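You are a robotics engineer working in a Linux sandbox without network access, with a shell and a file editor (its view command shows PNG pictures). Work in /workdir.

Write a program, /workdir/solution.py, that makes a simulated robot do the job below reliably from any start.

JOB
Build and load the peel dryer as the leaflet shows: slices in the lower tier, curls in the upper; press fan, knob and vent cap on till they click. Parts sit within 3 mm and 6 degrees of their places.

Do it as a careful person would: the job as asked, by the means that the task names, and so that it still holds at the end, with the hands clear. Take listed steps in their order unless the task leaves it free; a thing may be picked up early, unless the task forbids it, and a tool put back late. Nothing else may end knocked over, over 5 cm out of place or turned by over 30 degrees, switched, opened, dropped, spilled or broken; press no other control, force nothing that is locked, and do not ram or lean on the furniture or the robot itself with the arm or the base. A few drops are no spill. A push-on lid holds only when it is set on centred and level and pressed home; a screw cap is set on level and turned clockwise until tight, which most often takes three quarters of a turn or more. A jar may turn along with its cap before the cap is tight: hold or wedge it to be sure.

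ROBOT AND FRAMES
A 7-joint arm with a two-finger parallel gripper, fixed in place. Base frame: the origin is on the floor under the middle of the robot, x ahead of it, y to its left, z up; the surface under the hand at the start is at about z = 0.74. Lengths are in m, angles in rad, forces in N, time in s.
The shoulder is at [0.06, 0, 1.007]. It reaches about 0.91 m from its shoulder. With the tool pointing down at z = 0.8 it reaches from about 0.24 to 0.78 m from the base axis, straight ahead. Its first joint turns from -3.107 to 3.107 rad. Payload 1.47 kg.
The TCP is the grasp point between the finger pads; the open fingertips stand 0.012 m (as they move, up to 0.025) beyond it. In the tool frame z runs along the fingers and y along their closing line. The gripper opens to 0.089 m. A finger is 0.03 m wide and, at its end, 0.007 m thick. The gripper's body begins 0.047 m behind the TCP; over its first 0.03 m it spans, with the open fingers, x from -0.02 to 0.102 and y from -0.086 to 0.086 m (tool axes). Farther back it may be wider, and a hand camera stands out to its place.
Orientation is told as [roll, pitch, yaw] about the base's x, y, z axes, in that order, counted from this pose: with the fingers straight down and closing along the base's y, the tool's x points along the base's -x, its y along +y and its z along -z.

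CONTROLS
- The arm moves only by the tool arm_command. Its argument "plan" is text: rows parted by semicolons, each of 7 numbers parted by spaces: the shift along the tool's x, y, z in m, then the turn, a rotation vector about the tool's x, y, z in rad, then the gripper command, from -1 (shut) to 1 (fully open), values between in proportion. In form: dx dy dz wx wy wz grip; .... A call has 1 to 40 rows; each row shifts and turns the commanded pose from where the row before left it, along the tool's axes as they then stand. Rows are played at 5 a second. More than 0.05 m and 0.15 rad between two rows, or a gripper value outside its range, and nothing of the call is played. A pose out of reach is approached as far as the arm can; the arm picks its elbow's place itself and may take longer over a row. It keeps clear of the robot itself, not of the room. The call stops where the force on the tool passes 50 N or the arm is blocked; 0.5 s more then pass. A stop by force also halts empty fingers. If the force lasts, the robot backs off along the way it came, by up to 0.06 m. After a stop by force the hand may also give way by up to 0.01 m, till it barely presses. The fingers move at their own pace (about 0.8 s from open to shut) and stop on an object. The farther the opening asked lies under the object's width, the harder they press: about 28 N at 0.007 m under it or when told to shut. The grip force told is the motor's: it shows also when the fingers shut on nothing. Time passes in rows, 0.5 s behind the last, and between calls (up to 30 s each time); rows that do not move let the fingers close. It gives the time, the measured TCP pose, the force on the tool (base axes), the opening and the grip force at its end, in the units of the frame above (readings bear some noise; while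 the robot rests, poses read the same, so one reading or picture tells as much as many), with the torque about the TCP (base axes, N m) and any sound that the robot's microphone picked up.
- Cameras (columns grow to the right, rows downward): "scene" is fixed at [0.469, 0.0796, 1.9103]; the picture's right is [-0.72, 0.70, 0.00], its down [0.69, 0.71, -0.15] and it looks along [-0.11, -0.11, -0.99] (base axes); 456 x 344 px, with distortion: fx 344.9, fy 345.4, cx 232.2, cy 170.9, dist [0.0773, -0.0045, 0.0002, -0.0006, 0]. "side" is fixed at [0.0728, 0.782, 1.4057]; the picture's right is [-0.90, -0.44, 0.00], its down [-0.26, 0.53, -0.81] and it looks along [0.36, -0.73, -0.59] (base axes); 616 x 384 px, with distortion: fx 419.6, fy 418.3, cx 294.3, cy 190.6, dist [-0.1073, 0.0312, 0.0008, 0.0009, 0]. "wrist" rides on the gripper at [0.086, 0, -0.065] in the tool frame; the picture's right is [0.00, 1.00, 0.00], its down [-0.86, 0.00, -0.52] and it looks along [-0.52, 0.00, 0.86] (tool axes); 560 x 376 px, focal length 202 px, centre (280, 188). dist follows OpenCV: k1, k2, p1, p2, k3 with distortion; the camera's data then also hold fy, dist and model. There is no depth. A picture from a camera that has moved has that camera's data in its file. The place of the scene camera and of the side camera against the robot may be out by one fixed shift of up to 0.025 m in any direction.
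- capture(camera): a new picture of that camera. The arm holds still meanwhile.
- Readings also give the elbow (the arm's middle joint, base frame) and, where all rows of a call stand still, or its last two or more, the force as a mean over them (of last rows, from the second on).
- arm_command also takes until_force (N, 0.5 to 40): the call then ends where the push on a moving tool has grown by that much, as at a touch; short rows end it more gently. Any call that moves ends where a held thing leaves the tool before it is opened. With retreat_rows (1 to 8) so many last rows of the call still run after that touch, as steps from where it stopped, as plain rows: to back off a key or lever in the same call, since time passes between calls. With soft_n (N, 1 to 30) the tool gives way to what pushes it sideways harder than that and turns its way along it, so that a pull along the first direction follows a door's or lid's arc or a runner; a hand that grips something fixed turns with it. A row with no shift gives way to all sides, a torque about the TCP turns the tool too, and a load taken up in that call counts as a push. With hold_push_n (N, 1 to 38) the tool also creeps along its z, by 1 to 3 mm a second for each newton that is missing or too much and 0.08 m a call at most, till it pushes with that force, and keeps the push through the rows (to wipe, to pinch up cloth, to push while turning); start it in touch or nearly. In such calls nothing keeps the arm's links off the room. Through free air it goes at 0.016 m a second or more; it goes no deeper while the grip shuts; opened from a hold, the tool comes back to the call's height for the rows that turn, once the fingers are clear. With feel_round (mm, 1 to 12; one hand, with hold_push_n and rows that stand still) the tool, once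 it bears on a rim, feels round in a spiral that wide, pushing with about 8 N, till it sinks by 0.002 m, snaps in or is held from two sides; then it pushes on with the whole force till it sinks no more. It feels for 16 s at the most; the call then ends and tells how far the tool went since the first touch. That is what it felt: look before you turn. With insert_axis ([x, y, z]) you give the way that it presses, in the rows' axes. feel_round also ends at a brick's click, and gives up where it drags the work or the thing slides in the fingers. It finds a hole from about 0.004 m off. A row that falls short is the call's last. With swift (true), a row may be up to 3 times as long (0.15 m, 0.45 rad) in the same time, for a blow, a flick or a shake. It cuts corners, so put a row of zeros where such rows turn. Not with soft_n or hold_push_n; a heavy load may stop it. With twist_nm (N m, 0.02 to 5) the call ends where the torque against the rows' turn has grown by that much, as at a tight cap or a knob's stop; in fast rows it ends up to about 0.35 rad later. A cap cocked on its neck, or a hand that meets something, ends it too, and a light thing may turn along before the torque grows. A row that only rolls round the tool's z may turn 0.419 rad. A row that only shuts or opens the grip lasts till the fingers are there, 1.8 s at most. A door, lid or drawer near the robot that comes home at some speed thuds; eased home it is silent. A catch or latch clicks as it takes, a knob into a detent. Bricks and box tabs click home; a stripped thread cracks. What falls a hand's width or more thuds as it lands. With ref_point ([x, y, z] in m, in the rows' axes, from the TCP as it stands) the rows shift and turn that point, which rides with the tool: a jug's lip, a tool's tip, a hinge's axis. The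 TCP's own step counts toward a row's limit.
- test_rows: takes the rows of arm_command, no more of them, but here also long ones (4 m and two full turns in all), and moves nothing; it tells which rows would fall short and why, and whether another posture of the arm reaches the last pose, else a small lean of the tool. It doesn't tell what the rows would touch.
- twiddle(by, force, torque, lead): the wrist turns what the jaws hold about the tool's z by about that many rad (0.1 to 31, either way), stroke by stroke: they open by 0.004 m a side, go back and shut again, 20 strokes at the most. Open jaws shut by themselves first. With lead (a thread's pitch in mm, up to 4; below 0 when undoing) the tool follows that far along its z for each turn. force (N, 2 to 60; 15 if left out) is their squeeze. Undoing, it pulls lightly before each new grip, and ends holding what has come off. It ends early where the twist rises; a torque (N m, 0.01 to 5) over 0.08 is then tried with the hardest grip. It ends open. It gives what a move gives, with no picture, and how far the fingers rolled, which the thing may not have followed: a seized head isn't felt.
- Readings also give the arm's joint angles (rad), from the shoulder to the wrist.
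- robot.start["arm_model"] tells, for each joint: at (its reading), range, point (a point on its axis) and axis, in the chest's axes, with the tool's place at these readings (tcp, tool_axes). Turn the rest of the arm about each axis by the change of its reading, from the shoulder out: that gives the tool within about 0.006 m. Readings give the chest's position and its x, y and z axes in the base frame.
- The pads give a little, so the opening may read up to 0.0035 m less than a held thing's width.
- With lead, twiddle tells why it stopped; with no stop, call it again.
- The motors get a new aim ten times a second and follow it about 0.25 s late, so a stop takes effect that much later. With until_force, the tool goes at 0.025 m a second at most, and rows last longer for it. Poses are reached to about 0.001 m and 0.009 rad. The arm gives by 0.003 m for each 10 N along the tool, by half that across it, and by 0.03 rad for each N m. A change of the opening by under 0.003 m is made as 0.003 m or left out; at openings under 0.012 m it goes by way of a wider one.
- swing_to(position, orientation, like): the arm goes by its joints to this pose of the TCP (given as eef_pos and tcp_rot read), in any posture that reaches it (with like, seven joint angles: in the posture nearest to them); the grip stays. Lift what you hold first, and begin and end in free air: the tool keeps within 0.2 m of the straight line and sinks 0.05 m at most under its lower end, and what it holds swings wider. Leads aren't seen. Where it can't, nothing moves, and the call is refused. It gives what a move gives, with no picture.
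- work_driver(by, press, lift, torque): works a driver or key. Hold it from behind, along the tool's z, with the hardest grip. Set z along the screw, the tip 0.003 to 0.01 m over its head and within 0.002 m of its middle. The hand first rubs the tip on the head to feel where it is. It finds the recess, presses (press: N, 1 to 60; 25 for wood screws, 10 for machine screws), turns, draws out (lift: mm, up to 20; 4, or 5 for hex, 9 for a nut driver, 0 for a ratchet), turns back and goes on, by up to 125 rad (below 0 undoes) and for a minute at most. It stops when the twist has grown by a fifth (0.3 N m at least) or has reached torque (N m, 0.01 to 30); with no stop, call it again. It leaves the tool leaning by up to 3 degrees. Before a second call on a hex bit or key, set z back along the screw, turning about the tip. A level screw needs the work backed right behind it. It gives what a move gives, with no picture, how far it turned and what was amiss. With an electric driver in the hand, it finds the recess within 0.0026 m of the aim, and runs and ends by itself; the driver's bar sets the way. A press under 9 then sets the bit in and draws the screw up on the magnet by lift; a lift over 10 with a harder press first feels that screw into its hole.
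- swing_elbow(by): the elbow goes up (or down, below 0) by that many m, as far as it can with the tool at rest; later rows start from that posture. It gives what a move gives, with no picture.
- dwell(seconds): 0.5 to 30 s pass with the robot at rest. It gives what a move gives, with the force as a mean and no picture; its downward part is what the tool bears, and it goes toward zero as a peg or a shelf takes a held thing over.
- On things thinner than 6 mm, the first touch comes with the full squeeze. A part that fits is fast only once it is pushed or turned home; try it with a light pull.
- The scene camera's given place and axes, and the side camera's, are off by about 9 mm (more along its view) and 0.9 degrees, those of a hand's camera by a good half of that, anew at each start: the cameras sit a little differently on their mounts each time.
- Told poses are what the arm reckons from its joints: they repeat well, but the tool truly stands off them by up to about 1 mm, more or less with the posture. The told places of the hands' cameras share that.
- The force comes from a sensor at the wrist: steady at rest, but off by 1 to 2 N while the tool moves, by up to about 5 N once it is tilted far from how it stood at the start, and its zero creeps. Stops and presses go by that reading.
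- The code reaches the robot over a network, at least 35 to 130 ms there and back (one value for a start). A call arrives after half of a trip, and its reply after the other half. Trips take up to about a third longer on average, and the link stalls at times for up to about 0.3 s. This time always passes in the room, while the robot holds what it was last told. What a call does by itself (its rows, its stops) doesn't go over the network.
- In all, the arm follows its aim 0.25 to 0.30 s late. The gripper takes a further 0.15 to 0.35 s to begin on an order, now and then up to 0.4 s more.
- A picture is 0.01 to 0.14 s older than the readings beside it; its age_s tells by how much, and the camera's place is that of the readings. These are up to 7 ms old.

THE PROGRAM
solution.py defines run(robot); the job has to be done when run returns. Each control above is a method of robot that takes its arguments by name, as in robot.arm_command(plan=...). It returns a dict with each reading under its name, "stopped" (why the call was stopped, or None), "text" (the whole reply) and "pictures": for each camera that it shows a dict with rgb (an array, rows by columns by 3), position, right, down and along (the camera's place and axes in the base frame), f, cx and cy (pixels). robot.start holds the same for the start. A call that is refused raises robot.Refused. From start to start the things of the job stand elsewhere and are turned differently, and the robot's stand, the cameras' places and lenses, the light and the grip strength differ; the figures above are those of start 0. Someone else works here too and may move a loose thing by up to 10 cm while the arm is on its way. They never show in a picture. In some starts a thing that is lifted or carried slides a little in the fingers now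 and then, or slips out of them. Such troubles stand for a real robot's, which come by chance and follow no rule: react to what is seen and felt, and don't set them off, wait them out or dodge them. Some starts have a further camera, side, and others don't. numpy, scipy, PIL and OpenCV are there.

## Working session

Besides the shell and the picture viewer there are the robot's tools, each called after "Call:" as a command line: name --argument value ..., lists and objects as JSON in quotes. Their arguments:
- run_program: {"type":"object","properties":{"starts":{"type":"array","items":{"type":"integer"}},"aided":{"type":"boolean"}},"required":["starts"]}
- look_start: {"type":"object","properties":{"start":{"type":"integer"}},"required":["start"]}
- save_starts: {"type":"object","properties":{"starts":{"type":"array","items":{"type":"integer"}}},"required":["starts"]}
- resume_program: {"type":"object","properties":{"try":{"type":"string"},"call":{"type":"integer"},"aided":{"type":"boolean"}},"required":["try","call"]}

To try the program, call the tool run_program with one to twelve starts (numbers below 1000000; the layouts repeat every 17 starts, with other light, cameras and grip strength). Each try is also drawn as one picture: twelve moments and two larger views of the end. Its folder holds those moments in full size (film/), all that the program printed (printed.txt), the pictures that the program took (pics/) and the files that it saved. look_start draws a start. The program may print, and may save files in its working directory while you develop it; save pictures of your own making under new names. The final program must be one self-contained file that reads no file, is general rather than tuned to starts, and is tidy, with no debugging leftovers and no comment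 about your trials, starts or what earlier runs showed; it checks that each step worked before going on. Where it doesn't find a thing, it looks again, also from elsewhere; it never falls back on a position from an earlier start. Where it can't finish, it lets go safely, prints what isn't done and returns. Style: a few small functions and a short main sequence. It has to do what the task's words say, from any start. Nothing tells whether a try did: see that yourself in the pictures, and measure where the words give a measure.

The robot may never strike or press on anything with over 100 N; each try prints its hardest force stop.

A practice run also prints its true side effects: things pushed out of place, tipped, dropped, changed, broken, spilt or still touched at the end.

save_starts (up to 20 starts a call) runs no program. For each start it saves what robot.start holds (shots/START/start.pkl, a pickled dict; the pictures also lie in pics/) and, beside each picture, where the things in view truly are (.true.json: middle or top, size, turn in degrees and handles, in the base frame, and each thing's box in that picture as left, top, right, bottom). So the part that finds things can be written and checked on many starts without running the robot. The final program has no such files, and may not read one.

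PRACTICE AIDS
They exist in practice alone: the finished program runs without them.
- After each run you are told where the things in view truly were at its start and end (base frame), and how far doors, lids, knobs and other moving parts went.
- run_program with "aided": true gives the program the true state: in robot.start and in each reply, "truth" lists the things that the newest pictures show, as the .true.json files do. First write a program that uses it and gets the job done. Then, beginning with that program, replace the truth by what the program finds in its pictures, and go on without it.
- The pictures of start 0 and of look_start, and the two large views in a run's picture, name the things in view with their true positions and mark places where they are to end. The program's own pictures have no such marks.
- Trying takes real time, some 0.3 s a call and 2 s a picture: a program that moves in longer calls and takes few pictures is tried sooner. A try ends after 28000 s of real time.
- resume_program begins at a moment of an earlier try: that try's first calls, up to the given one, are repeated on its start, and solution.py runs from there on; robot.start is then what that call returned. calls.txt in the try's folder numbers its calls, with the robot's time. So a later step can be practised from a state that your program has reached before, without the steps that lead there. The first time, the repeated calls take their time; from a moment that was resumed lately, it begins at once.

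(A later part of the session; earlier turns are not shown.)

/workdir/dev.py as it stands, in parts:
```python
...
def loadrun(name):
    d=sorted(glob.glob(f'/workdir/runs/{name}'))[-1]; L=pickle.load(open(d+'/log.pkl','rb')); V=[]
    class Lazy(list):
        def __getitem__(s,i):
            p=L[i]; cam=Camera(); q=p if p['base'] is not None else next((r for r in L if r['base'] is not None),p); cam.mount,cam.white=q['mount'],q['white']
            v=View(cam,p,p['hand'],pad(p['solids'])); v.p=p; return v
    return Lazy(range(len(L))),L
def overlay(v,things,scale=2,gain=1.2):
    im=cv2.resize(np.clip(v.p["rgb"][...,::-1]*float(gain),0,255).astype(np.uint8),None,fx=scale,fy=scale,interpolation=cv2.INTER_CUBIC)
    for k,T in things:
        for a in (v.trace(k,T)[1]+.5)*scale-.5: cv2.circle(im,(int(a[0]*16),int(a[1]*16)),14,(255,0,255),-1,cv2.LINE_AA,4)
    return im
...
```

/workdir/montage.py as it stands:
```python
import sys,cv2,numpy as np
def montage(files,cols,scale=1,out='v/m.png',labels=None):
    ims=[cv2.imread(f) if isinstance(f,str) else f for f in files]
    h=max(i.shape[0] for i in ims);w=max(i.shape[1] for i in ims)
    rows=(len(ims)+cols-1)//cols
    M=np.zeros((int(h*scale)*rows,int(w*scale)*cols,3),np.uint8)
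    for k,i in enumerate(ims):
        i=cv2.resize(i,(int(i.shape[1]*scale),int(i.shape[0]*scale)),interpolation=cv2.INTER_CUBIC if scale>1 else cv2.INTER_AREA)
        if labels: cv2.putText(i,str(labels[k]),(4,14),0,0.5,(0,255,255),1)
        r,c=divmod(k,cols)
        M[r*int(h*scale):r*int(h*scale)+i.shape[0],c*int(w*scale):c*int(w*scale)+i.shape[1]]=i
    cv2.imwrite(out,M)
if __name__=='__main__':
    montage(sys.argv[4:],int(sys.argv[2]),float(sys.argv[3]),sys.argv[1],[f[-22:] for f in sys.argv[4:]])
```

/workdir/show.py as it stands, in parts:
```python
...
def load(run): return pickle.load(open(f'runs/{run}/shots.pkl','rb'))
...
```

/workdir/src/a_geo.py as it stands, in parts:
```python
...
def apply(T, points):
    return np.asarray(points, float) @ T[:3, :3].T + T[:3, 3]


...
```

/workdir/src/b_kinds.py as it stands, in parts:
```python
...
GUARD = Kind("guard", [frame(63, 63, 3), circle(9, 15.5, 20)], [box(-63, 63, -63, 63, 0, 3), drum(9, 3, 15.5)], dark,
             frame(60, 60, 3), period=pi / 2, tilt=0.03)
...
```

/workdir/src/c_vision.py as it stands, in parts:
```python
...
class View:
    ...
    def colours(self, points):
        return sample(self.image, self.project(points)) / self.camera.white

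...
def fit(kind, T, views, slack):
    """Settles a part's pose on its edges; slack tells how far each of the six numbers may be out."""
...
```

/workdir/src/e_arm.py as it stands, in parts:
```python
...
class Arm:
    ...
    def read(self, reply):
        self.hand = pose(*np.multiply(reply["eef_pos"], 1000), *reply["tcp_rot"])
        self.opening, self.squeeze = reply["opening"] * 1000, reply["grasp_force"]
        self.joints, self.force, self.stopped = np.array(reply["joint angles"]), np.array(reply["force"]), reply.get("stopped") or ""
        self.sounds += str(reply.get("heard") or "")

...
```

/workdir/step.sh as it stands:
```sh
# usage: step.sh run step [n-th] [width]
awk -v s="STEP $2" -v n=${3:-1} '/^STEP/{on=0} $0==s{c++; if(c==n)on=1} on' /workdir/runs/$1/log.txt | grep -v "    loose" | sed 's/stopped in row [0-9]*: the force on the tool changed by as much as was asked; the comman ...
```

Call:
run_program --starts '[100,101,102,103,104,105,106,107,108,109,110,111]' --aided true

```text
start 100: the program ran to its end; ended at 1108 s after 602 calls; force stops 0; side effects: none; picture: runs/029_start100/film.png
truly, at the start (base frame, m): peel dryer base middle [0.513, -0.091, 0.776], turned -91.0 degrees; air filter middle [0.56, -0.491, 0.775], turned -91.0 degrees; fan guard middle [0.343, 0.108, 0.756], turned -121.0 degrees; drying tier middle [0.396, 0.339, 0.768], turned -153.0 degrees; mandarin slice middle [0.359, -0.243, 0.759], turned -91.0 degrees; mandarin slice middle [0.358, -0.323, 0.759], turned -91.0 degrees; mandarin slice middle [0.357, -0.403, 0.759], turned -91.0 degrees; mandarin slice middle [0.355, -0.483, 0.759], turned -91.0 degrees; drying tier middle [0.543, 0.116, 0.768], turned -90.0 degrees; peel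 curl middle [0.494, -0.295, 0.759], turned 36.0 degrees; peel curl middle [0.291, -0.424, 0.759], turned -115.0 degrees; peel curl middle [0.284, -0.327, 0.757], turned 89.0 degrees; peel curl middle [0.293, -0.226, 0.759], turned 174.0 degrees; dryer lid middle [0.602, 0.293, 0.759], turned -19.0 degrees; fan middle [0.567, -0.248, 0.758], turned -91.0 degrees; vent cap middle [0.719, -0.391, 0.75], turned -121.0 degrees
truly, at the end (base frame, m): peel dryer base middle [0.513, -0.091, 0.776], turned -91.0 degrees; air filter middle [0.536, -0.161, 0.773], turned -91.0 degrees; fan guard middle [0.536, -0.083, 0.796], turned 89.0 degrees; drying tier middle [0.538, -0.083, 0.86], turned 179.0 degrees; mandarin slice middle [0.569, -0.114, 0.816], turned -106.0 degrees; mandarin slice middle [0.507, -0.052, 0.816], turned -78.0 degrees; mandarin slice middle [0.569, -0.053, 0.816], turned -33.0 degrees; mandarin slice middle [0.507, -0.113, 0.816], turned 12.0 degrees; drying tier middle [0.538, -0.083, 0.826], turned -91.0 degrees; peel curl middle [0.57, -0.116, 0.857], turned 20.0 degrees; peel curl middle [0.506, -0.113, 0.857], turned -12.0 degrees; peel curl middle [0.508, -0.052, 0.857], turned -127.0 degrees; peel curl middle [0.57, -0.052, 0.857], turned -142.0 degrees; dryer lid middle [0.537, -0.082, 0.885], turned -91.0 degrees; fan middle [0.537, -0.083, 0.775], turned -107.0 degrees; vent cap middle [0.537, -0.082, 0.897], turned 57.0 degrees
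The dryer is built and loaded.
real 1786 cpu 179 pics 107

start 101: the program ran to its end; ended at 1133 s after 633 calls; force stops 0; side effects: none; picture: runs/029_start101/film.png
truly, at the start (base frame, m): peel dryer base middle [0.474, -0.081, 0.776], turned -95.0 degrees; air filter middle [0.568, -0.481, 0.775], turned -90.0 degrees; fan guard middle [0.347, 0.135, 0.756], turned 92.0 degrees; drying tier middle [0.379, 0.296, 0.768], turned -96.0 degrees; mandarin slice middle [0.363, -0.236, 0.759], turned -90.0 degrees; mandarin slice middle [0.363, -0.316, 0.759], turned -90.0 degrees; mandarin slice middle [0.363, -0.396, 0.759], turned -90.0 degrees; mandarin slice middle [0.363, -0.476, 0.759], turned -90.0 degrees; drying tier middle [0.538, 0.101, 0.768], turned -90.0 degrees; peel curl middle [0.441, -0.384, 0.759], turned 180.0 degrees; peel curl middle [0.501, -0.302, 0.759], turned -134.0 degrees; peel curl middle [0.287, -0.204, 0.756], turned 133.0 degrees; peel curl middle [0.452, -0.492, 0.759], turned 75.0 degrees; dryer lid middle [0.596, 0.301, 0.758], turned -170.0 degrees; fan middle [0.591, -0.31, 0.758], turned -76.0 degrees; vent cap middle [0.735, -0.45, 0.75], turned 175.0 degrees
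truly, at the end (base frame, m): peel dryer base middle [0.473, -0.082, 0.776], turned -96.0 degrees; air filter middle [0.491, -0.154, 0.773], turned -95.0 degrees; fan guard middle [0.498, -0.076, 0.796], turned -5.0 degrees; drying tier middle [0.498, -0.077, 0.86], turned 174.0 degrees; mandarin slice middle [0.526, -0.111, 0.816], turned -96.0 degrees; mandarin slice middle [0.469, -0.043, 0.816], turned -81.0 degrees; mandarin slice middle [0.532, -0.05, 0.816], turned 8.0 degrees; mandarin slice middle [0.465, -0.105, 0.816], turned 9.0 degrees; drying tier middle [0.498, -0.077, 0.826], turned -96.0 degrees; peel curl middle [0.47, -0.043, 0.857], turned 174.0 degrees; peel curl middle [0.526, -0.112, 0.857], turned -154.0 degrees; peel curl middle [0.465, -0.105, 0.857], turned 47.0 degrees; peel curl middle [0.531, -0.05, 0.857], turned 160.0 degrees; dryer lid middle [0.497, -0.076, 0.885], turned 174.0 degrees; fan middle [0.498, -0.076, 0.775], turned -96.0 degrees; vent cap middle [0.497, -0.076, 0.897], turned -178.0 degrees
The dryer is built and loaded.
real 1764 cpu 173 pics 109

start 102: the program ran to its end; ended at 1097 s after 606 calls; force stops 0; side effects: none; picture: runs/029_start102/film.png
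truly, at the start (base frame, m): peel dryer base middle [0.44, -0.029, 0.776], turned -88.0 degrees; air filter middle [0.568, -0.431, 0.775], turned -90.0 degrees; fan guard middle [0.351, 0.175, 0.756], turned -94.0 degrees; drying tier middle [0.362, 0.344, 0.768], turned -94.0 degrees; mandarin slice middle [0.363, -0.186, 0.759], turned -90.0 degrees; mandarin slice middle [0.363, -0.266, 0.759], turned -90.0 degrees; mandarin slice middle [0.363, -0.346, 0.759], turned -90.0 degrees; mandarin slice middle [0.363, -0.426, 0.759], turned -90.0 degrees; drying tier middle [0.521, 0.164, 0.768], turned -94.0 degrees; peel curl middle [0.426, -0.196, 0.759], turned -1.0 degrees; peel curl middle [0.296, -0.288, 0.759], turned 116.0 degrees; peel curl middle [0.497, -0.335, 0.759], turned -44.0 degrees; peel curl middle [0.432, -0.415, 0.759], turned -52.0 degrees; dryer lid middle [0.53, 0.377, 0.759], turned 8.0 degrees; fan middle [0.676, -0.332, 0.75], turned 19.0 degrees; vent cap middle [0.736, -0.41, 0.75], turned 69.0 degrees
truly, at the end (base frame, m): peel dryer base middle [0.44, -0.029, 0.776], turned -88.0 degrees; air filter middle [0.466, -0.099, 0.773], turned -88.0 degrees; fan guard middle [0.464, -0.02, 0.796], turned -179.0 degrees; drying tier middle [0.464, -0.022, 0.86], turned -178.0 degrees; mandarin slice middle [0.497, -0.051, 0.816], turned -103.0 degrees; mandarin slice middle [0.495, 0.01, 0.816], turned -29.0 degrees; mandarin slice middle [0.433, 0.01, 0.816], turned -75.0 degrees; mandarin slice middle [0.435, -0.055, 0.816], turned -30.0 degrees; drying tier middle [0.465, -0.021, 0.826], turned -88.0 degrees; peel curl middle [0.497, -0.052, 0.857], turned 1.0 degrees; peel curl middle [0.494, 0.009, 0.857], turned -153.0 degrees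; peel curl middle [0.433, 0.007, 0.857], turned -43.0 degrees; peel curl middle [0.433, -0.054, 0.857], turned 40.0 degrees; dryer lid middle [0.463, -0.022, 0.885], turned 1.0 degrees; fan middle [0.464, -0.02, 0.775], turned 6.0 degrees; vent cap middle [0.463, -0.022, 0.897], turned 99.0 degrees
The dryer is built and loaded.
real 1799 cpu 180 pics 106

start 103: the program ran to its end; ended at 2249 s after 893 calls; force stops 0; side effects: none; picture: runs/029_start103/film.png
truly, at the start (base frame, m): peel dryer base middle [0.403, 0.353, 0.776], turned -45.0 degrees; air filter middle [0.742, 0.132, 0.775], turned -45.0 degrees; fan guard middle [0.171, 0.371, 0.756], turned 144.0 degrees; drying tier middle [0.036, 0.51, 0.768], turned 49.0 degrees; mandarin slice middle [0.424, 0.161, 0.759], turned -45.0 degrees; mandarin slice middle [0.48, 0.104, 0.759], turned -45.0 degrees; mandarin slice middle [0.537, 0.047, 0.759], turned -45.0 degrees; mandarin slice middle [0.593, -0.009, 0.759], turned -45.0 degrees; drying tier middle [0.309, 0.523, 0.768], turned -45.0 degrees; peel curl middle [0.398, 0.069, 0.756], turned -35.0 degrees; peel curl middle [0.571, -0.082, 0.756], turned 37.0 degrees; peel curl middle [0.498, 0.189, 0.759], turned 94.0 degrees; peel curl middle [0.548, 0.15, 0.759], turned -36.0 degrees; dryer lid middle [0.159, 0.675, 0.759], turned -51.0 degrees; fan middle [0.568, 0.332, 0.758], turned -56.0 degrees; vent cap middle [0.706, 0.18, 0.758], turned -103.0 degrees
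truly, at the end (base frame, m): peel dryer base middle [0.403, 0.353, 0.776], turned -45.0 degrees; air filter middle [0.47, 0.321, 0.773], turned -45.0 degrees; fan guard middle [0.41, 0.382, 0.809], turned 135.0 degrees; drying tier middle [0.036, 0.51, 0.768], turned 49.0 degrees; mandarin slice middle [0.424, 0.161, 0.759], turned -45.0 degrees; mandarin slice middle [0.48, 0.104, 0.759], turned -45.0 degrees; mandarin slice middle [0.537, 0.047, 0.759], turned -45.0 degrees; mandarin slice middle [0.593, -0.009, 0.759], turned -45.0 degrees; drying tier middle [0.416, 0.377, 0.837], turned -135.0 degrees; peel curl middle [0.398, 0.069, 0.756], turned -35.0 degrees; peel curl middle [0.571, -0.082, 0.756], turned 37.0 degrees; peel curl middle [0.498, 0.189, 0.759], turned 94.0 degrees; peel curl middle [0.548, 0.15, 0.759], turned -36.0 degrees; dryer lid middle [0.159, 0.675, 0.759], turned -51.0 degrees; fan middle [0.414, 0.376, 0.775], turned 19.0 degrees; vent cap middle [0.706, 0.18, 0.758], turned -103.0 degrees
Trying again: no guard was found that can be gripped.
Trying again: no guard was found that can be gripped.
Trying again: no guard was found that can be gripped.
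Trying again: no guard was found that can be gripped.
Trying again: no guard was found that can be gripped.
SKIP the guard could not be fitted
Trying again: the dryer is not clearly seen.
Trying again: the tier is not where it seemed.
Trying again: the dryer is not clearly seen.
Trying again: the tier is not where it seemed.
Trying again: the dryer is not clearly seen.
SKIP the tier could not be fitted
Stopped: the tier could not be fitted. Not done: tier, slice, tier, curl, lid, cap.
real 4165 cpu 2019 pics 222

start 104: the program ran to its end; ended at 1096 s after 621 calls; force stops 0; side effects: none; picture: runs/029_start104/film.png
truly, at the start (base frame, m): peel dryer base middle [0.53, 0.006, 0.776], turned -92.0 degrees; air filter middle [0.618, -0.381, 0.775], turned -90.0 degrees; fan guard middle [0.372, 0.197, 0.756], turned -10.0 degrees; drying tier middle [0.394, 0.438, 0.768], turned 25.0 degrees; mandarin slice middle [0.413, -0.136, 0.759], turned -90.0 degrees; mandarin slice middle [0.413, -0.216, 0.759], turned -90.0 degrees; mandarin slice middle [0.413, -0.296, 0.759], turned -90.0 degrees; mandarin slice middle [0.413, -0.376, 0.759], turned -90.0 degrees; drying tier middle [0.589, 0.209, 0.768], turned -90.0 degrees; peel curl middle [0.549, -0.211, 0.759], turned -79.0 degrees; peel curl middle [0.351, -0.329, 0.759], turned -85.0 degrees; peel curl middle [0.49, -0.276, 0.759], turned 70.0 degrees; peel curl middle [0.491, -0.363, 0.759], turned -163.0 degrees; dryer lid middle [0.635, 0.394, 0.759], turned 77.0 degrees; fan middle [0.562, -0.14, 0.758], turned 7.0 degrees; vent cap middle [0.782, -0.281, 0.75], turned 97.0 degrees
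truly, at the end (base frame, m): peel dryer base middle [0.53, 0.006, 0.776], turned -92.0 degrees; air filter middle [0.551, -0.065, 0.773], turned -92.0 degrees; fan guard middle [0.361, 0.164, 0.756], turned -10.0 degrees; drying tier middle [0.554, 0.011, 0.86], turned -3.0 degrees; mandarin slice middle [0.522, -0.019, 0.816], turned -39.0 degrees; mandarin slice middle [0.587, 0.042, 0.816], turned -16.0 degrees; mandarin slice middle [0.584, -0.02, 0.816], turned -138.0 degrees; mandarin slice middle [0.525, 0.043, 0.816], turned -107.0 degrees; drying tier middle [0.555, 0.012, 0.826], turned -92.0 degrees; peel curl middle [0.587, 0.041, 0.857], turned -7.0 degrees; peel curl middle [0.525, 0.044, 0.857], turned -87.0 degrees; peel curl middle [0.521, -0.019, 0.857], turned 142.0 degrees; peel curl middle [0.583, -0.022, 0.857], turned -167.0 degrees; dryer lid middle [0.553, 0.012, 0.885], turned 87.0 degrees; fan middle [0.554, 0.013, 0.775], turned 95.0 degrees; vent cap middle [0.553, 0.012, 0.897], turned 95.0 degrees
Trying again: the part slipped out of the fingers.
Trying again: the part slipped out of the fingers.
The dryer is built and loaded.
real 1708 cpu 180 pics 112

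start 105: the program ran to its end; ended at 1192 s after 675 calls; force stops 0; side effects: none; picture: runs/029_start105/film.png
truly, at the start (base frame, m): peel dryer base middle [0.422, 0.018, 0.776], turned -89.0 degrees; air filter middle [0.568, -0.381, 0.775], turned -90.0 degrees; fan guard middle [0.367, 0.196, 0.756], turned -91.0 degrees; drying tier middle [0.325, 0.395, 0.768], turned -91.0 degrees; mandarin slice middle [0.363, -0.136, 0.759], turned -90.0 degrees; mandarin slice middle [0.363, -0.216, 0.759], turned -90.0 degrees; mandarin slice middle [0.363, -0.296, 0.759], turned -90.0 degrees; mandarin slice middle [0.363, -0.376, 0.759], turned -90.0 degrees; drying tier middle [0.537, 0.193, 0.768], turned -91.0 degrees; peel curl middle [0.296, -0.249, 0.759], turned -32.0 degrees; peel curl middle [0.469, -0.216, 0.759], turned -20.0 degrees; peel curl middle [0.481, -0.281, 0.759], turned -97.0 degrees; peel curl middle [0.482, -0.39, 0.759], turned 74.0 degrees; dryer lid middle [0.612, 0.373, 0.759], turned 84.0 degrees; fan middle [0.704, -0.287, 0.75], turned -149.0 degrees; vent cap middle [0.548, -0.27, 0.758], turned -170.0 degrees
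truly, at the end (base frame, m): peel dryer base middle [0.422, 0.018, 0.776], turned -89.0 degrees; air filter middle [0.448, -0.051, 0.773], turned -88.0 degrees; fan guard middle [0.446, 0.027, 0.796], turned -89.0 degrees; drying tier middle [0.447, 0.026, 0.86], turned -179.0 degrees; mandarin slice middle [0.416, -0.006, 0.816], turned 16.0 degrees; mandarin slice middle [0.475, 0.057, 0.816], turned 16.0 degrees; mandarin slice middle [0.478, -0.003, 0.816], turned -89.0 degrees; mandarin slice middle [0.412, 0.057, 0.816], turned -87.0 degrees; drying tier middle [0.446, 0.026, 0.826], turned -89.0 degrees; peel curl middle [0.415, 0.056, 0.857], turned -30.0 degrees; peel curl middle [0.476, 0.058, 0.857], turned 57.0 degrees; peel curl middle [0.478, -0.004, 0.857], turned -110.0 degrees; peel curl middle [0.417, -0.006, 0.857], turned 150.0 degrees; dryer lid middle [0.447, 0.026, 0.885], turned 92.0 degrees; fan middle [0.446, 0.027, 0.775], turned -57.0 degrees; vent cap middle [0.447, 0.026, 0.897], turned -141.0 degrees
The dryer is built and loaded.
real 1889 cpu 193 pics 119

start 106: the program ran to its end; ended at 1142 s after 664 calls; force stops 0; side effects: none; picture: runs/029_start106/film.png
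truly, at the start (base frame, m): peel dryer base middle [0.391, 0.279, 0.776], turned 128.0 degrees; air filter middle [0.774, 0.094, 0.775], turned -45.0 degrees; fan guard middle [0.224, 0.367, 0.756], turned -45.0 degrees; drying tier middle [0.057, 0.544, 0.768], turned -139.0 degrees; mandarin slice middle [0.456, 0.124, 0.759], turned -45.0 degrees; mandarin slice middle [0.512, 0.067, 0.759], turned -45.0 degrees; mandarin slice middle [0.568, 0.01, 0.759], turned -45.0 degrees; mandarin slice middle [0.624, -0.047, 0.759], turned -45.0 degrees; drying tier middle [0.344, 0.487, 0.768], turned -45.0 degrees; peel curl middle [0.556, 0.11, 0.759], turned 61.0 degrees; peel curl middle [0.62, 0.155, 0.759], turned 57.0 degrees; peel curl middle [0.499, -0.013, 0.759], turned -115.0 degrees; peel curl middle [0.701, -0.017, 0.759], turned 29.0 degrees; dryer lid middle [0.242, 0.612, 0.759], turned -128.0 degrees; fan middle [0.633, 0.264, 0.758], turned 70.0 degrees; vent cap middle [0.691, 0.215, 0.758], turned 61.0 degrees
truly, at the end (base frame, m): peel dryer base middle [0.391, 0.279, 0.776], turned 128.0 degrees; air filter middle [0.329, 0.319, 0.773], turned -52.0 degrees; fan guard middle [0.377, 0.257, 0.796], turned -51.0 degrees; drying tier middle [0.38, 0.258, 0.86], turned 128.0 degrees; mandarin slice middle [0.373, 0.215, 0.816], turned 53.0 degrees; mandarin slice middle [0.383, 0.301, 0.816], turned 24.0 degrees; mandarin slice middle [0.422, 0.252, 0.816], turned -52.0 degrees; mandarin slice middle [0.335, 0.262, 0.816], turned -52.0 degrees; drying tier middle [0.379, 0.257, 0.826], turned -51.0 degrees; peel curl middle [0.385, 0.302, 0.857], turned 130.0 degrees; peel curl middle [0.423, 0.253, 0.857], turned 35.0 degrees; peel curl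 middle [0.375, 0.214, 0.857], turned -32.0 degrees; peel curl middle [0.336, 0.263, 0.857], turned 22.0 degrees; dryer lid middle [0.379, 0.258, 0.885], turned -142.0 degrees; fan middle [0.378, 0.257, 0.775], turned -160.0 degrees; vent cap middle [0.379, 0.258, 0.897], turned 143.0 degrees
Trying again: there is no way to grip the knob.
Trying again: there is no way to grip the knob.
Trying again: there is no way to grip the knob.
Trying again: there is no way to grip the knob.
Trying again: there is no way to grip the knob.
Trying again: there is no way to grip the knob.
SKIP the knob could not be fitted
The dryer is built and loaded.
real 1789 cpu 190 pics 126

start 107: the program ran to its end; ended at 1144 s after 660 calls; force stops 0; side effects: none; picture: runs/029_start107/film.png
truly, at the start (base frame, m): peel dryer base middle [0.372, 0.326, 0.776], turned -44.0 degrees; air filter middle [0.742, 0.132, 0.775], turned -45.0 degrees; fan guard middle [0.175, 0.373, 0.756], turned -148.0 degrees; drying tier middle [0.066, 0.514, 0.768], turned -44.0 degrees; mandarin slice middle [0.424, 0.161, 0.759], turned -45.0 degrees; mandarin slice middle [0.48, 0.104, 0.759], turned -45.0 degrees; mandarin slice middle [0.537, 0.047, 0.759], turned -45.0 degrees; mandarin slice middle [0.593, -0.009, 0.759], turned -45.0 degrees; drying tier middle [0.307, 0.516, 0.768], turned -44.0 degrees; peel curl middle [0.394, 0.07, 0.755], turned 24.0 degrees; peel curl middle [0.532, 0.166, 0.759], turned 82.0 degrees; peel curl middle [0.601, 0.094, 0.759], turned 128.0 degrees; peel curl middle [0.694, 0.083, 0.759], turned -168.0 degrees; dryer lid middle [0.234, 0.688, 0.759], turned 155.0 degrees; fan middle [0.818, 0.288, 0.75], turned -123.0 degrees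; vent cap middle [0.716, 0.282, 0.75], turned -117.0 degrees
truly, at the end (base frame, m): peel dryer base middle [0.372, 0.326, 0.776], turned -44.0 degrees; air filter middle [0.44, 0.295, 0.773], turned -44.0 degrees; fan guard middle [0.382, 0.349, 0.796], turned -134.0 degrees; drying tier middle [0.384, 0.348, 0.86], turned -43.0 degrees; mandarin slice middle [0.382, 0.392, 0.816], turned 32.0 degrees; mandarin slice middle [0.427, 0.35, 0.816], turned -57.0 degrees; mandarin slice middle [0.384, 0.305, 0.816], turned 15.0 degrees; mandarin slice middle [0.34, 0.347, 0.816], turned -44.0 degrees; drying tier middle [0.384, 0.348, 0.826], turned -44.0 degrees; peel curl middle [0.386, 0.305, 0.857], turned -51.0 degrees; peel curl middle [0.383, 0.393, 0.857], turned 158.0 degrees; peel curl middle [0.428, 0.349, 0.857], turned 115.0 degrees; peel curl middle [0.34, 0.347, 0.857], turned 148.0 degrees; dryer lid middle [0.383, 0.349, 0.885], turned 137.0 degrees; fan middle [0.383, 0.349, 0.775], turned -47.0 degrees; vent cap middle [0.383, 0.349, 0.897], turned -41.0 degrees
Trying again: no clear way.
The dryer is built and loaded.
real 1802 cpu 186 pics 117

start 108: the program ran to its end; ended at 1143 s after 656 calls; force stops 0; side effects: none; picture: runs/029_start108/film.png
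truly, at the start (base frame, m): peel dryer base middle [0.485, -0.035, 0.776], turned -90.0 degrees; air filter middle [0.555, -0.427, 0.775], turned -89.0 degrees; fan guard middle [0.368, 0.151, 0.756], turned 80.0 degrees; drying tier middle [0.346, 0.331, 0.768], turned -87.0 degrees; mandarin slice middle [0.347, -0.185, 0.759], turned -89.0 degrees; mandarin slice middle [0.348, -0.265, 0.759], turned -89.0 degrees; mandarin slice middle [0.349, -0.345, 0.759], turned -89.0 degrees; mandarin slice middle [0.35, -0.425, 0.759], turned -89.0 degrees; drying tier middle [0.526, 0.171, 0.768], turned -87.0 degrees; peel curl middle [0.418, -0.175, 0.759], turned -58.0 degrees; peel curl middle [0.468, -0.281, 0.759], turned 159.0 degrees; peel curl middle [0.474, -0.35, 0.759], turned -104.0 degrees; peel curl middle [0.47, -0.455, 0.759], turned 115.0 degrees; dryer lid middle [0.511, 0.368, 0.759], turned 173.0 degrees; fan middle [0.665, -0.347, 0.75], turned -110.0 degrees; vent cap middle [0.545, -0.185, 0.758], turned 21.0 degrees
truly, at the end (base frame, m): peel dryer base middle [0.485, -0.035, 0.776], turned -90.0 degrees; air filter middle [0.509, -0.105, 0.773], turned -90.0 degrees; fan guard middle [0.509, -0.026, 0.796], turned 90.0 degrees; drying tier middle [0.511, -0.028, 0.86], turned 180.0 degrees; mandarin slice middle [0.541, -0.059, 0.816], turned -123.0 degrees; mandarin slice middle [0.54, 0.004, 0.816], turned 0.0 degrees; mandarin slice middle [0.479, 0.003, 0.816], turned -76.0 degrees; mandarin slice middle [0.48, -0.058, 0.816], turned 14.0 degrees; drying tier middle [0.51, -0.028, 0.826], turned -90.0 degrees; peel curl middle [0.48, 0.003, 0.857], turned -25.0 degrees; peel curl middle [0.543, -0.059, 0.857], turned 144.0 degrees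; peel curl middle [0.542, 0.003, 0.857], turned -14.0 degrees; peel curl middle [0.48, -0.058, 0.857], turned -125.0 degrees; dryer lid middle [0.51, -0.027, 0.885], turned 90.0 degrees; fan middle [0.509, -0.027, 0.775], turned -124.0 degrees; vent cap middle [0.51, -0.027, 0.897], turned 94.0 degrees
Trying again: the part slipped out of the fingers.
The dryer is built and loaded.
real 1786 cpu 170 pics 117

start 109: the program ran to its end; ended at 1205 s after 693 calls; force stops 0; side effects: none; picture: runs/029_start109/film.png
truly, at the start (base frame, m): peel dryer base middle [0.428, 0.373, 0.776], turned -40.0 degrees; air filter middle [0.749, 0.122, 0.775], turned -42.0 degrees; fan guard middle [0.172, 0.368, 0.756], turned 130.0 degrees; drying tier middle [0.075, 0.567, 0.768], turned 159.0 degrees; mandarin slice middle [0.429, 0.136, 0.759], turned -42.0 degrees; mandarin slice middle [0.489, 0.082, 0.759], turned -42.0 degrees; mandarin slice middle [0.548, 0.028, 0.759], turned -42.0 degrees; mandarin slice middle [0.607, -0.026, 0.759], turned -42.0 degrees; drying tier middle [0.304, 0.517, 0.768], turned -46.0 degrees; peel curl middle [0.515, 0.24, 0.759], turned -77.0 degrees; peel curl middle [0.588, 0.095, 0.759], turned 7.0 degrees; peel curl middle [0.556, -0.076, 0.759], turned 66.0 degrees; peel curl middle [0.38, 0.098, 0.759], turned -54.0 degrees; dryer lid middle [0.217, 0.735, 0.757], turned 108.0 degrees; fan middle [0.571, 0.288, 0.758], turned -42.0 degrees; vent cap middle [0.709, 0.288, 0.75], turned 103.0 degrees
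truly, at the end (base frame, m): peel dryer base middle [0.428, 0.373, 0.776], turned -40.0 degrees; air filter middle [0.497, 0.346, 0.773], turned -40.0 degrees; fan guard middle [0.437, 0.396, 0.796], turned 140.0 degrees; drying tier middle [0.438, 0.395, 0.86], turned 140.0 degrees; mandarin slice middle [0.481, 0.398, 0.816], turned -68.0 degrees; mandarin slice middle [0.434, 0.439, 0.816], turned 39.0 degrees; mandarin slice middle [0.393, 0.39, 0.816], turned -23.0 degrees; mandarin slice middle [0.441, 0.351, 0.816], turned 53.0 degrees; drying tier middle [0.437, 0.395, 0.826], turned -40.0 degrees; peel curl middle [0.393, 0.39, 0.857], turned -86.0 degrees; peel curl middle [0.483, 0.398, 0.857], turned -3.0 degrees; peel curl middle [0.434, 0.439, 0.857], turned 176.0 degrees; peel curl middle [0.442, 0.351, 0.857], turned 26.0 degrees; dryer lid middle [0.438, 0.394, 0.885], turned 50.0 degrees; fan middle [0.437, 0.396, 0.775], turned -71.0 degrees; vent cap middle [0.438, 0.394, 0.897], turned -162.0 degrees
Trying again: the dryer is not clearly seen.
Trying again: the tier is not where it seemed.
The dryer is built and loaded.
real 1955 cpu 215 pics 126

start 110: the program ran to its end; ended at 2411 s after 1092 calls; force stops 0; side effects: none; picture: runs/029_start110/film.png
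truly, at the start (base frame, m): peel dryer base middle [0.531, 0.344, 0.776], turned -36.0 degrees; air filter middle [0.883, 0.132, 0.775], turned -45.0 degrees; fan guard middle [0.278, 0.452, 0.756], turned -35.0 degrees; drying tier middle [0.168, 0.581, 0.768], turned -44.0 degrees; mandarin slice middle [0.565, 0.161, 0.759], turned -45.0 degrees; mandarin slice middle [0.622, 0.104, 0.759], turned -45.0 degrees; mandarin slice middle [0.678, 0.047, 0.759], turned -45.0 degrees; mandarin slice middle [0.735, -0.009, 0.759], turned -45.0 degrees; drying tier middle [0.45, 0.523, 0.768], turned -45.0 degrees; peel curl middle [0.64, 0.235, 0.759], turned -45.0 degrees; peel curl middle [0.672, 0.157, 0.759], turned -54.0 degrees; peel curl middle [0.642, -0.014, 0.759], turned 37.0 degrees; peel curl middle [0.733, 0.188, 0.759], turned -81.0 degrees; dryer lid middle [0.312, 0.668, 0.759], turned 127.0 degrees; fan middle [0.703, 0.288, 0.758], turned 168.0 degrees; vent cap middle [0.796, 0.25, 0.758], turned -4.0 degrees
truly, at the end (base frame, m): peel dryer base middle [0.531, 0.344, 0.776], turned -36.0 degrees; air filter middle [0.601, 0.322, 0.773], turned -36.0 degrees; fan guard middle [0.537, 0.368, 0.796], turned -36.0 degrees; drying tier middle [0.54, 0.368, 0.86], turned -126.0 degrees; mandarin slice middle [0.582, 0.374, 0.816], turned -50.0 degrees; mandarin slice middle [0.495, 0.361, 0.816], turned -81.0 degrees; mandarin slice middle [0.532, 0.411, 0.816], turned 23.0 degrees; mandarin slice middle [0.545, 0.326, 0.816], turned 54.0 degrees; drying tier middle [0.539, 0.368, 0.826], turned -36.0 degrees; peel curl middle [0.497, 0.36, 0.857], turned -51.0 degrees; peel curl middle [0.583, 0.375, 0.857], turned -60.0 degrees; peel curl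 middle [0.546, 0.325, 0.857], turned 137.0 degrees; peel curl middle [0.533, 0.41, 0.857], turned 2.0 degrees; dryer lid middle [0.539, 0.367, 0.885], turned 54.0 degrees; fan middle [0.538, 0.368, 0.775], turned 147.0 degrees; vent cap middle [0.539, 0.367, 0.897], turned 34.0 degrees
Trying again: no knob was found that can be gripped.
Trying again: no knob was found that can be gripped.
Trying again: no knob was found that can be gripped.
Trying again: no knob was found that can be gripped.
Trying again: no knob was found that can be gripped.
Trying again: no knob was found that can be gripped.
SKIP the knob could not be fitted
The dryer is built and loaded.
real 3771 cpu 1342 pics 270

start 111: the program ran to its end; ended at 1311 s after 738 calls; force stops 0; side effects: none; picture: runs/029_start111/film.png
truly, at the start (base frame, m): peel dryer base middle [0.525, 0.06, 0.776], turned -90.0 degrees; air filter middle [0.57, -0.325, 0.775], turned -89.0 degrees; fan guard middle [0.374, 0.257, 0.756], turned -90.0 degrees; drying tier middle [0.349, 0.478, 0.768], turned -45.0 degrees; mandarin slice middle [0.362, -0.082, 0.759], turned -89.0 degrees; mandarin slice middle [0.363, -0.162, 0.759], turned -89.0 degrees; mandarin slice middle [0.364, -0.242, 0.759], turned -89.0 degrees; mandarin slice middle [0.365, -0.322, 0.759], turned -89.0 degrees; drying tier middle [0.522, 0.248, 0.768], turned -90.0 degrees; peel curl middle [0.286, -0.083, 0.757], turned -97.0 degrees; peel curl middle [0.467, -0.121, 0.759], turned 3.0 degrees; peel curl middle [0.475, -0.182, 0.759], turned -144.0 degrees; peel curl middle [0.297, -0.183, 0.759], turned -5.0 degrees; dryer lid middle [0.576, 0.453, 0.759], turned 136.0 degrees; fan middle [0.596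, -0.103, 0.758], turned 2.0 degrees; vent cap middle [0.59, -0.172, 0.758], turned 4.0 degrees
truly, at the end (base frame, m): peel dryer base middle [0.525, 0.06, 0.776], turned -90.0 degrees; air filter middle [0.548, -0.01, 0.773], turned -90.0 degrees; fan guard middle [0.548, 0.069, 0.796], turned -91.0 degrees; drying tier middle [0.549, 0.066, 0.86], turned -90.0 degrees; mandarin slice middle [0.517, 0.036, 0.816], turned 32.0 degrees; mandarin slice middle [0.579, 0.097, 0.816], turned -44.0 degrees; mandarin slice middle [0.579, 0.036, 0.816], turned -90.0 degrees; mandarin slice middle [0.517, 0.098, 0.816], turned -90.0 degrees; drying tier middle [0.549, 0.067, 0.826], turned -90.0 degrees; peel curl middle [0.286, -0.083, 0.757], turned -97.0 degrees; peel curl middle [0.579, 0.098, 0.857], turned 78.0 degrees; peel curl middle [0.516, 0.035, 0.857], turned -69.0 degrees; peel curl middle [0.58, 0.035, 0.857], turned 71.0 degrees; dryer lid middle [0.548, 0.067, 0.885], turned 90.0 degrees; fan middle [0.549, 0.068, 0.775], turned 47.0 degrees; vent cap middle [0.548, 0.067, 0.897], turned 18.0 degrees
Trying again: the part slipped out of the fingers.
Trying again: there is no way to grip the curl.
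Trying again: there is no way to grip the curl.
Trying again: there is no way to grip the curl.
Trying again: there is no way to grip the curl.
SKIP the curl could not be fitted
The dryer is built and loaded.
real 2065 cpu 236 pics 138
```

```bash
cd /workdir
python - <<'E'
import pickle
L=pickle.load(open('/workdir/runs/029_start102/log.pkl','rb'))
for t in L[-1]['truth']: print({k:v for k,v in t.items() if k not in('box',)})
E
sh step.sh 029_start104 guard; sh step.sh 029_start103 guard | head -50
```

```text
{'name': 'peel dryer base', 'centre': [0.44, -0.029, 0.776], 'size': [0.156, 0.188, 0.072], 'yaw': -88.0, 'tilt': 0, 'foot_top_z': [0.74, 0.812]}
{'name': 'air filter', 'centre': [0.466, -0.099, 0.773], 'size': [0.008, 0.05, 0.054], 'yaw': -88.0, 'tilt': 0, 'foot_top_z': [0.746, 0.8]}
{'name': 'fan guard', 'centre': [0.464, -0.02, 0.796], 'size': [0.126, 0.126, 0.016], 'yaw': -179.0, 'tilt': 0, 'foot_top_z': [0.788, 0.804]}
{'name': 'drying tier', 'centre': [0.466, -0.022, 0.86], 'size': [0.14, 0.14, 0.04], 'yaw': -178.0, 'tilt': 0, 'foot_top_z': [0.84, 0.88]}
{'name': 'mandarin slice', 'centre': [0.497, -0.051, 0.816], 'size': [0.05, 0.05, 0.008], 'yaw': -103.0, 'tilt': 0, 'foot_top_z': [0.812, 0.82]}
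{'name': 'mandarin slice', 'centre': [0.495, 0.011, 0.816], 'size': [0.05, 0.05, 0.008], 'yaw': -29.0, 'tilt': 0, 'foot_top_z': [0.812, 0.82]}
{'name': 'mandarin slice', 'centre': [0.433, 0.01, 0.816], 'size': [0.05, 0.05, 0.008], 'yaw': -75.0, 'tilt': 0, 'foot_top_z': [0.812, 0.82]}
{'name': 'mandarin slice', 'centre': [0.435, -0.055, 0.816], 'size': [0.05, 0.05, 0.008], 'yaw': -30.0, 'tilt': 0, 'foot_top_z': [0.812, 0.82]}
{'name': 'drying tier', 'centre': [0.465, -0.021, 0.826], 'size': [0.14, 0.14, 0.04], 'yaw': -88.0, 'tilt': 0, 'foot_top_z': [0.806, 0.846]}
{'name': 'peel curl', 'centre': [0.499, -0.052, 0.857], 'size': [0.039, 0.04, 0.021], 'yaw': 1.0, 'tilt': 0, 'foot_top_z': [0.846, 0.867]}
{'name': 'peel curl', 'centre': [0.496, 0.009, 0.857], 'size': [0.039, 0.04, 0.021], 'yaw': -153.0, 'tilt': 0, 'foot_top_z': [0.846, 0.867]}
{'name': 'peel curl', 'centre': [0.434, 0.007, 0.857], 'size': [0.039, 0.04, 0.021], 'yaw': -43.0, 'tilt': 0, 'foot_top_z': [0.846, 0.867]}
{'name': 'peel curl', 'centre': [0.435, -0.054, 0.857], 'size': [0.039, 0.04, 0.021], 'yaw': 40.0, 'tilt': 0, 'foot_top_z': [0.846, 0.867]}
{'name': 'dryer lid', 'centre': [0.466, -0.022, 0.885], 'size': [0.14, 0.14, 0.022], 'yaw': 1.0, 'tilt': 0, 'foot_top_z': [0.874, 0.896]}
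{'name': 'fan', 'centre': [0.464, -0.02, 0.775], 'size': [0.058, 0.058, 0.021], 'yaw': 6.0, 'tilt': 0, 'foot_top_z': [0.764, 0.785]}
{'name': 'vent cap', 'centre': [0.466, -0.022, 0.918], 'size': [0.038, 0.038, 0.02], 'yaw': 100.0, 'tilt': 0, 'foot_top_z': [0.908, 0.929]}
STEP guard
  take call 157
    grip plan [-0.0,-0.0,30.0,-0.0,0.0,-150.0] part [372.3,197.4,748.0,-0.0,0.0,-9.7] cpu 0.1
    pic 22 call 160 t 309.0 [324.9,180.0,977.9,0.0,0.0,-159.7]
      grip 34 -> 33.9 0.1
    grip plan [-0.0,-0.0,30.0,-0.0,0.0,-150.0] part [372.3,197.4,748.0,-0.0,0.0,-9.7] cpu 0.1
    pic 23 call 164 t 314.7 [372.6,197.3,823.4,0.0,0.0,-159.7]
    grip plan [0.0,0.0,30.0,0.0,0.0,-150.0] part [372.0,196.9,749.2,-0.0,0.0,-9.6] cpu 0.0
      move (2.5,) 5N True left [-0.5,0.0,-0.6] F [0.4,-0.4,0.2]
      grip 10 -> 17.6 20.0
  seat_part call 168
       stopped in row 6: the held thing left the tool; the commanded pose is now the measured one [0.0,0.0,0.2] [0.01,0.0,0.0]
      grip 6.9 -> 7.7 0.0
   !! seat_part the part slipped out of the fingers
  recover call 172
  let_go call 172
      grip 27 -> 26.9 0.1
    pic 24 call 178 t 337.7 [351.9,131.9,900.8,0.0,-0.1,84.2]
    pic 25 call 181 t 342.0 [351.8,131.8,900.9,0.0,-0.1,-155.7]
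    pic 26 call 184 t 346.4 [351.7,131.8,900.8,0.1,0.0,-35.5]
    hunt [351.8,131.9,770.7] [('guard',[360.4,163.3,748.9,0.0,-0.0,-10.5],0.81)] TRUE [([361.0,164.0,756.0],0)]
    pic 27 call 187 t 353.9 [504.8,11.3,938.4,-0.2,11.4,-178.5]
    pic 28 call 190 t 356.3 [589.2,12.8,908.7,-0.2,11.4,-178.5]
    track base [-0.3,-0.1,-0.2,0.0,-0.1,-0.0] 0.91
  inspect 1 built; awry [] loose [] true [[193.2,-156.4,-2.5]]
STEP guard
  take call 178
    grip plan [-0.0,-0.0,30.0,0.0,0.0,-75.0] part [171.1,371.9,748.1,-0.0,0.0,-35.9] cpu 0.1
    pic 22 call 181 t 340.1 [153.2,325.4,978.2,0.0,0.0,-110.8]
      grip 34 -> 33.6 0.1
    grip plan [-0.0,-0.0,30.0,0.0,0.0,-75.0] part [171.1,371.9,748.1,-0.0,0.0,-35.9] cpu 0.1
    pic 23 call 185 t 346.2 [171.3,372.1,822.9,0.0,0.1,-110.9]
    grip plan [0.0,-0.0,30.0,0.0,0.0,-75.0] part [171.0,371.1,748.8,0.1,-0.0,-35.9] cpu 0.0
      move (2.5,) 5N True left [0.2,-0.2,0.2] F [-0.1,0.2,0.2]
      grip 10 -> 17.5 20.9
  seat_part call 189
      drift [-0.4,-0.1,-0.2] [0.2,0.0,-0.2,-0.0,0.04,0.0,-0.03]
    pic 24 call 193 t 363.1 [400.2,351.3,898.2,0.0,-0.1,-119.9]
    held [-1.1,0.2,-0.0] [-0.6,0.7,0.3] 0.69 open 17.5 21.1 true [0.8,-1.2,-1.4]
    track base [0.1,-0.1,-0.1,0.0,-0.0,0.1] 0.71
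      move (5,) 4N True left [-0.8,-0.0,0.0] F [0.1,0.7,-0.3]
    pic 25 call 196 t 367.1 [414.0,377.0,855.6,1.0,-0.1,-120.0]
    held [-0.1,-0.0,-0.3] [0.1,-0.2,0.0] 0.62 open 17.5 21.4 true [1.2,-0.9,-0.9]
    track base [-0.0,-0.0,0.0,-0.0,-0.0,-0.0] 0.7
      move (1,) 12N True left [0.2,0.1,-0.6] F [-0.1,0.5,-0.3]
      move (1,) 12N True left [0.2,-0.0,-0.1] F [0.0,0.4,-0.2]
      move (1,) 12N True left [0.1,0.2,-0.2] F [-2.8,-1.2,0.3]
      move (1,) 12N True left [-0.2,-0.1,-0.3] F [-1.7,0.4,0.1]
      move (1,) 12N True left [-1.3,-0.3,0.4] F [0.0,0.5,-0.1]
    pic 26 call 203 t 378.9 [414.8,377.7,837.0,1.1,-0.4,-119.7]
    held [1.0,-0.9,0.3] [0.1,0.0,1.5] 0.81 open 17.5 20.7 true [0.8,-0.8,-2.8]
    lower 0 False [0.6,0.9,20.9,-0.8,-1.2,0.2]
      move (5,) 4N True left [0.1,0.2,0.1] F [-0.1,0.4,-0.3]
    pic 27 call 207 t 382.3 [414.0,376.5,854.0,0.4,0.7,-119.7]
    held [-0.8,0.8,-0.2] [-0.6,0.4,-1.6] 0.65 open 17.5 21.7 true [1.6,-1.3,-1.2]
    track base [-1.1,-5.9,-0.2,-0.0,-0.0,0.0] 0.57
      move (1,) 12N True left [-0.3,0.1,-0.5] F [0.1,0.2,-0.1]
      move (1,) 12N True left [-0.7,-0.3,-1.2] F [0.4,0.5,3.8]
      move (1,) 12N True left [-2.7,0.4,-1.5] F [4.3,-0.9,3.8]
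      move (1,) 12N True left [-0.2,-1.6,-4.5] F [-1.5,-0.3,9.0]
      move (1,) 12N True left [0.2,-2.3,-5.2] F [-2.2,-0.4,9.2]
    pic 28 call 214 t 394.4 [407.8,376.5,842.4,1.0,0.2,-119.5]
    held [-0.2,0.3,0.5] [-0.4,-0.3,1.7] 0.65 open 18.0 21.8 true [1.6,-1.1,-2.3]
    lower 1 False [-2.7,2.2,26.6,0.5,0.1,0.6]
      move (5,) 4N True left [-0.3,0.1,0.2] F [0.0,0.4,-0.3]
    pic 29 call 218 t 397.6 [408.5,373.6,853.4,0.9,-0.4,-120.0]
    held [-1.8,-0.7,0.4] [0.3,0.1,-1.2] 0.67 open 18.0 20.4 true [1.1,-1.0,-1.1]
    track base [-6.6,6.0,0.1,0.0,-0.0,-0.1] 0.47
      move (1,) 12N True left [-0.2,-0.6,-0.0] F [0.1,0.1,0.1]
      move (1,) 12N True left [0.5,0.4,0.2] F [0.2,0.5,0.0]
      move (1,) 12N True left [-0.5,-0.1,0.4] F [-0.1,0.3,-0.1]
      move (1,) 12N True left [-0.9,-1.2,-4.5] F [0.7,-1.0,7.2]
      move (1,) 12N True left [-2.6,-1.2,-4.9] F [1.3,-2.2,8.4]
    pic 30 call 225 t 410.1 [408.9,383.3,841.7,2.2,0.4,-120.7]
    held [-1.3,0.2,-0.2] [-0.1,-0.2,-0.2] 0.68 open 18.0 21.8 true [1.8,-0.7,-1.2]
```

```bash
cd /workdir && cat runs/029_start104/printed.txt | cut -c1-200; python - <<'E'
from dev import *
ims=[]
for run,ids in (('029_start104',[23,27,28]),('029_start103',[24,25,27])):
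    V,L=loadrun(run)
    for i in ids: ims.append(overlay(V[i],[],scale=1,gain=1.5))
montage(ims,3,1,'v/m.png')
E
```

```text
Trying again: the part slipped out of the fingers.
Trying again: the part slipped out of the fingers.
The dryer is built and loaded.
real 1708 cpu 180 pics 112
```

View /workdir/v/m.png

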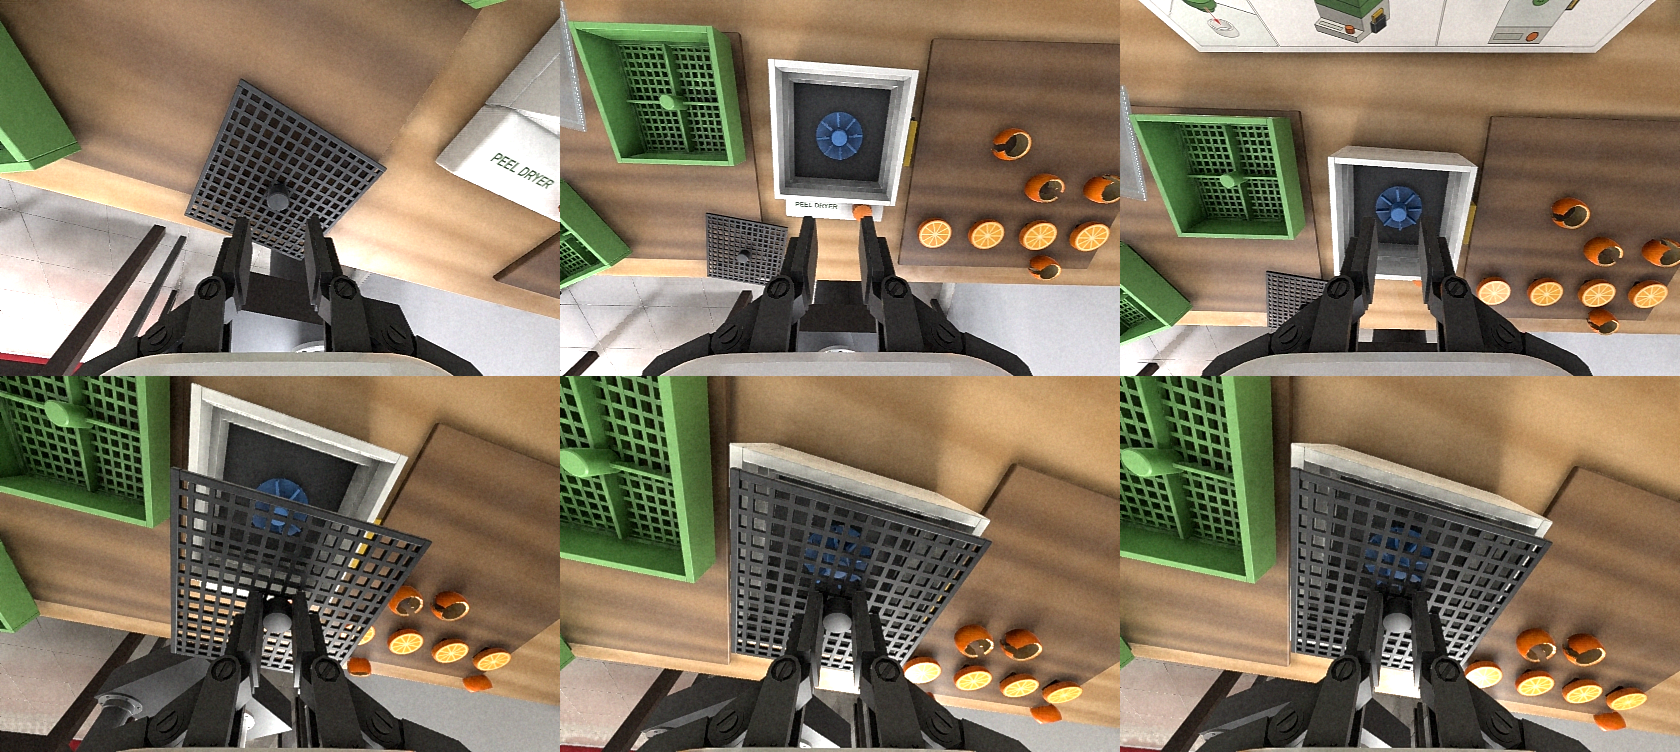

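```bash
cd /workdir && python - <<'E'
from dev import *
ims=[]
for run,i in (('029_start104',23),('029_start103',23),('029_start100',23)):
    V,L=loadrun(run)
    import re
    txt=open(f'runs/{run}/log.txt').read(); i=int(re.findall(r'pic (\d+)',txt[txt.index('STEP guard'):])[1])
    v=V[i]; T=[T for k,T,s in L[i]['loose'] if k=='guard'][0]
    T=fit(GUARD,T,[v,V[i-1]],[3,3,3,.002,.002,.1])
    ax=np.arange(-70,70.01,.25); g=apply(T,np.dstack([*np.meshgrid(ax,ax),np.full((len(ax),)*2,3.)]))
    im=v.colours(g); ims.append(np.clip(im[...,::-1]*300,0,255).astype(np.uint8))
    for a in (0,1):
        pr=im.mean(-1)[40:-40].mean(0) if a==0 else im.mean(-1)[:,40:-40].mean(1)
        d=np.abs(np.gradient(cv2.GaussianBlur(pr[None],(0,0),1.5)[0])); pk=[ax[k] for k in range(1,len(ax)-1) if d[k]>d[k-1] and d[k]>=d[k+1] and d[k]>.15*d.max()]
        print(np.array(pk))
montage(ims,3,1,'v/m.png')
E
```

```text
[-63.   -59.75 -56.5  -53.25 -50.75 -44.25 -42.   -37.75 -35.25 -33.25 -29.   -26.25 -24.25 -20.   -17.25 -15.5  -11.    -8.25  -6.5   -2.     0.75   2.5    7.     9.75  11.25  16.    18.75  20.25
  25.25  27.75  29.25  34.25  36.75  38.    43.25  45.75  52.25  54.75  58.5   59.75  62.    63.    65.75]
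[-63.   -59.75 -55.75 -52.75 -50.75 -46.5  -43.75 -42.   -37.5  -34.75 -33.25 -28.5  -25.75 -19.5  -16.75 -10.5   -7.75  -1.5    1.25   7.5   10.25  16.5   19.25  25.5   28.25  34.5   37.25  43.5
  46.25  52.5   55.25  58.75  60.    62.75]
[-63.   -60.25 -59.   -55.25 -52.75 -46.25 -43.75 -37.25 -34.5  -28.25 -25.5  -19.5  -16.5  -10.25  -7.5   -1.25   1.5    7.75  10.5   16.75  19.5   25.75  28.5   34.75  37.75  42.5   44.    46.75
  51.25  53.    55.75  59.5   61.5   63.    68.25]
[-62.25 -59.   -55.75 -52.25 -49.75 -43.25 -40.75 -37.   -34.25 -31.75 -28.   -25.25 -23.   -19.   -16.25 -14.25 -10.    -7.25  -5.25  -1.     1.75   3.5    8.    10.75  12.5   17.    19.75  21.25
  26.    28.75  30.25  35.    37.75  39.    44.25  46.75  53.25  55.75  59.5   60.5   62.75  64.    66.75]
[-66.   -63.   -59.75 -55.75 -52.75 -46.5  -43.75 -37.25 -34.75 -28.25 -25.75 -19.25 -16.75 -10.25  -7.75  -1.25   1.25   7.75  10.5   15.    16.75  19.5   23.75  25.75  28.5   32.75  34.75  37.5
  41.75  43.75  46.5   50.75  52.75  55.75  58.75  60.75  63.  ]
[-63.   -59.5  -56.5  -53.25 -50.75 -46.75 -44.   -42.   -37.75 -35.   -33.25 -28.75 -26.   -24.25 -19.75 -17.   -15.5  -10.75  -8.    -6.5   -1.5    1.     7.5   10.    11.5   16.5   19.    20.5
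  25.5   28.25  34.5   37.25  43.75  46.5   52.75  55.5   59.    62.    63.    65.75]
```

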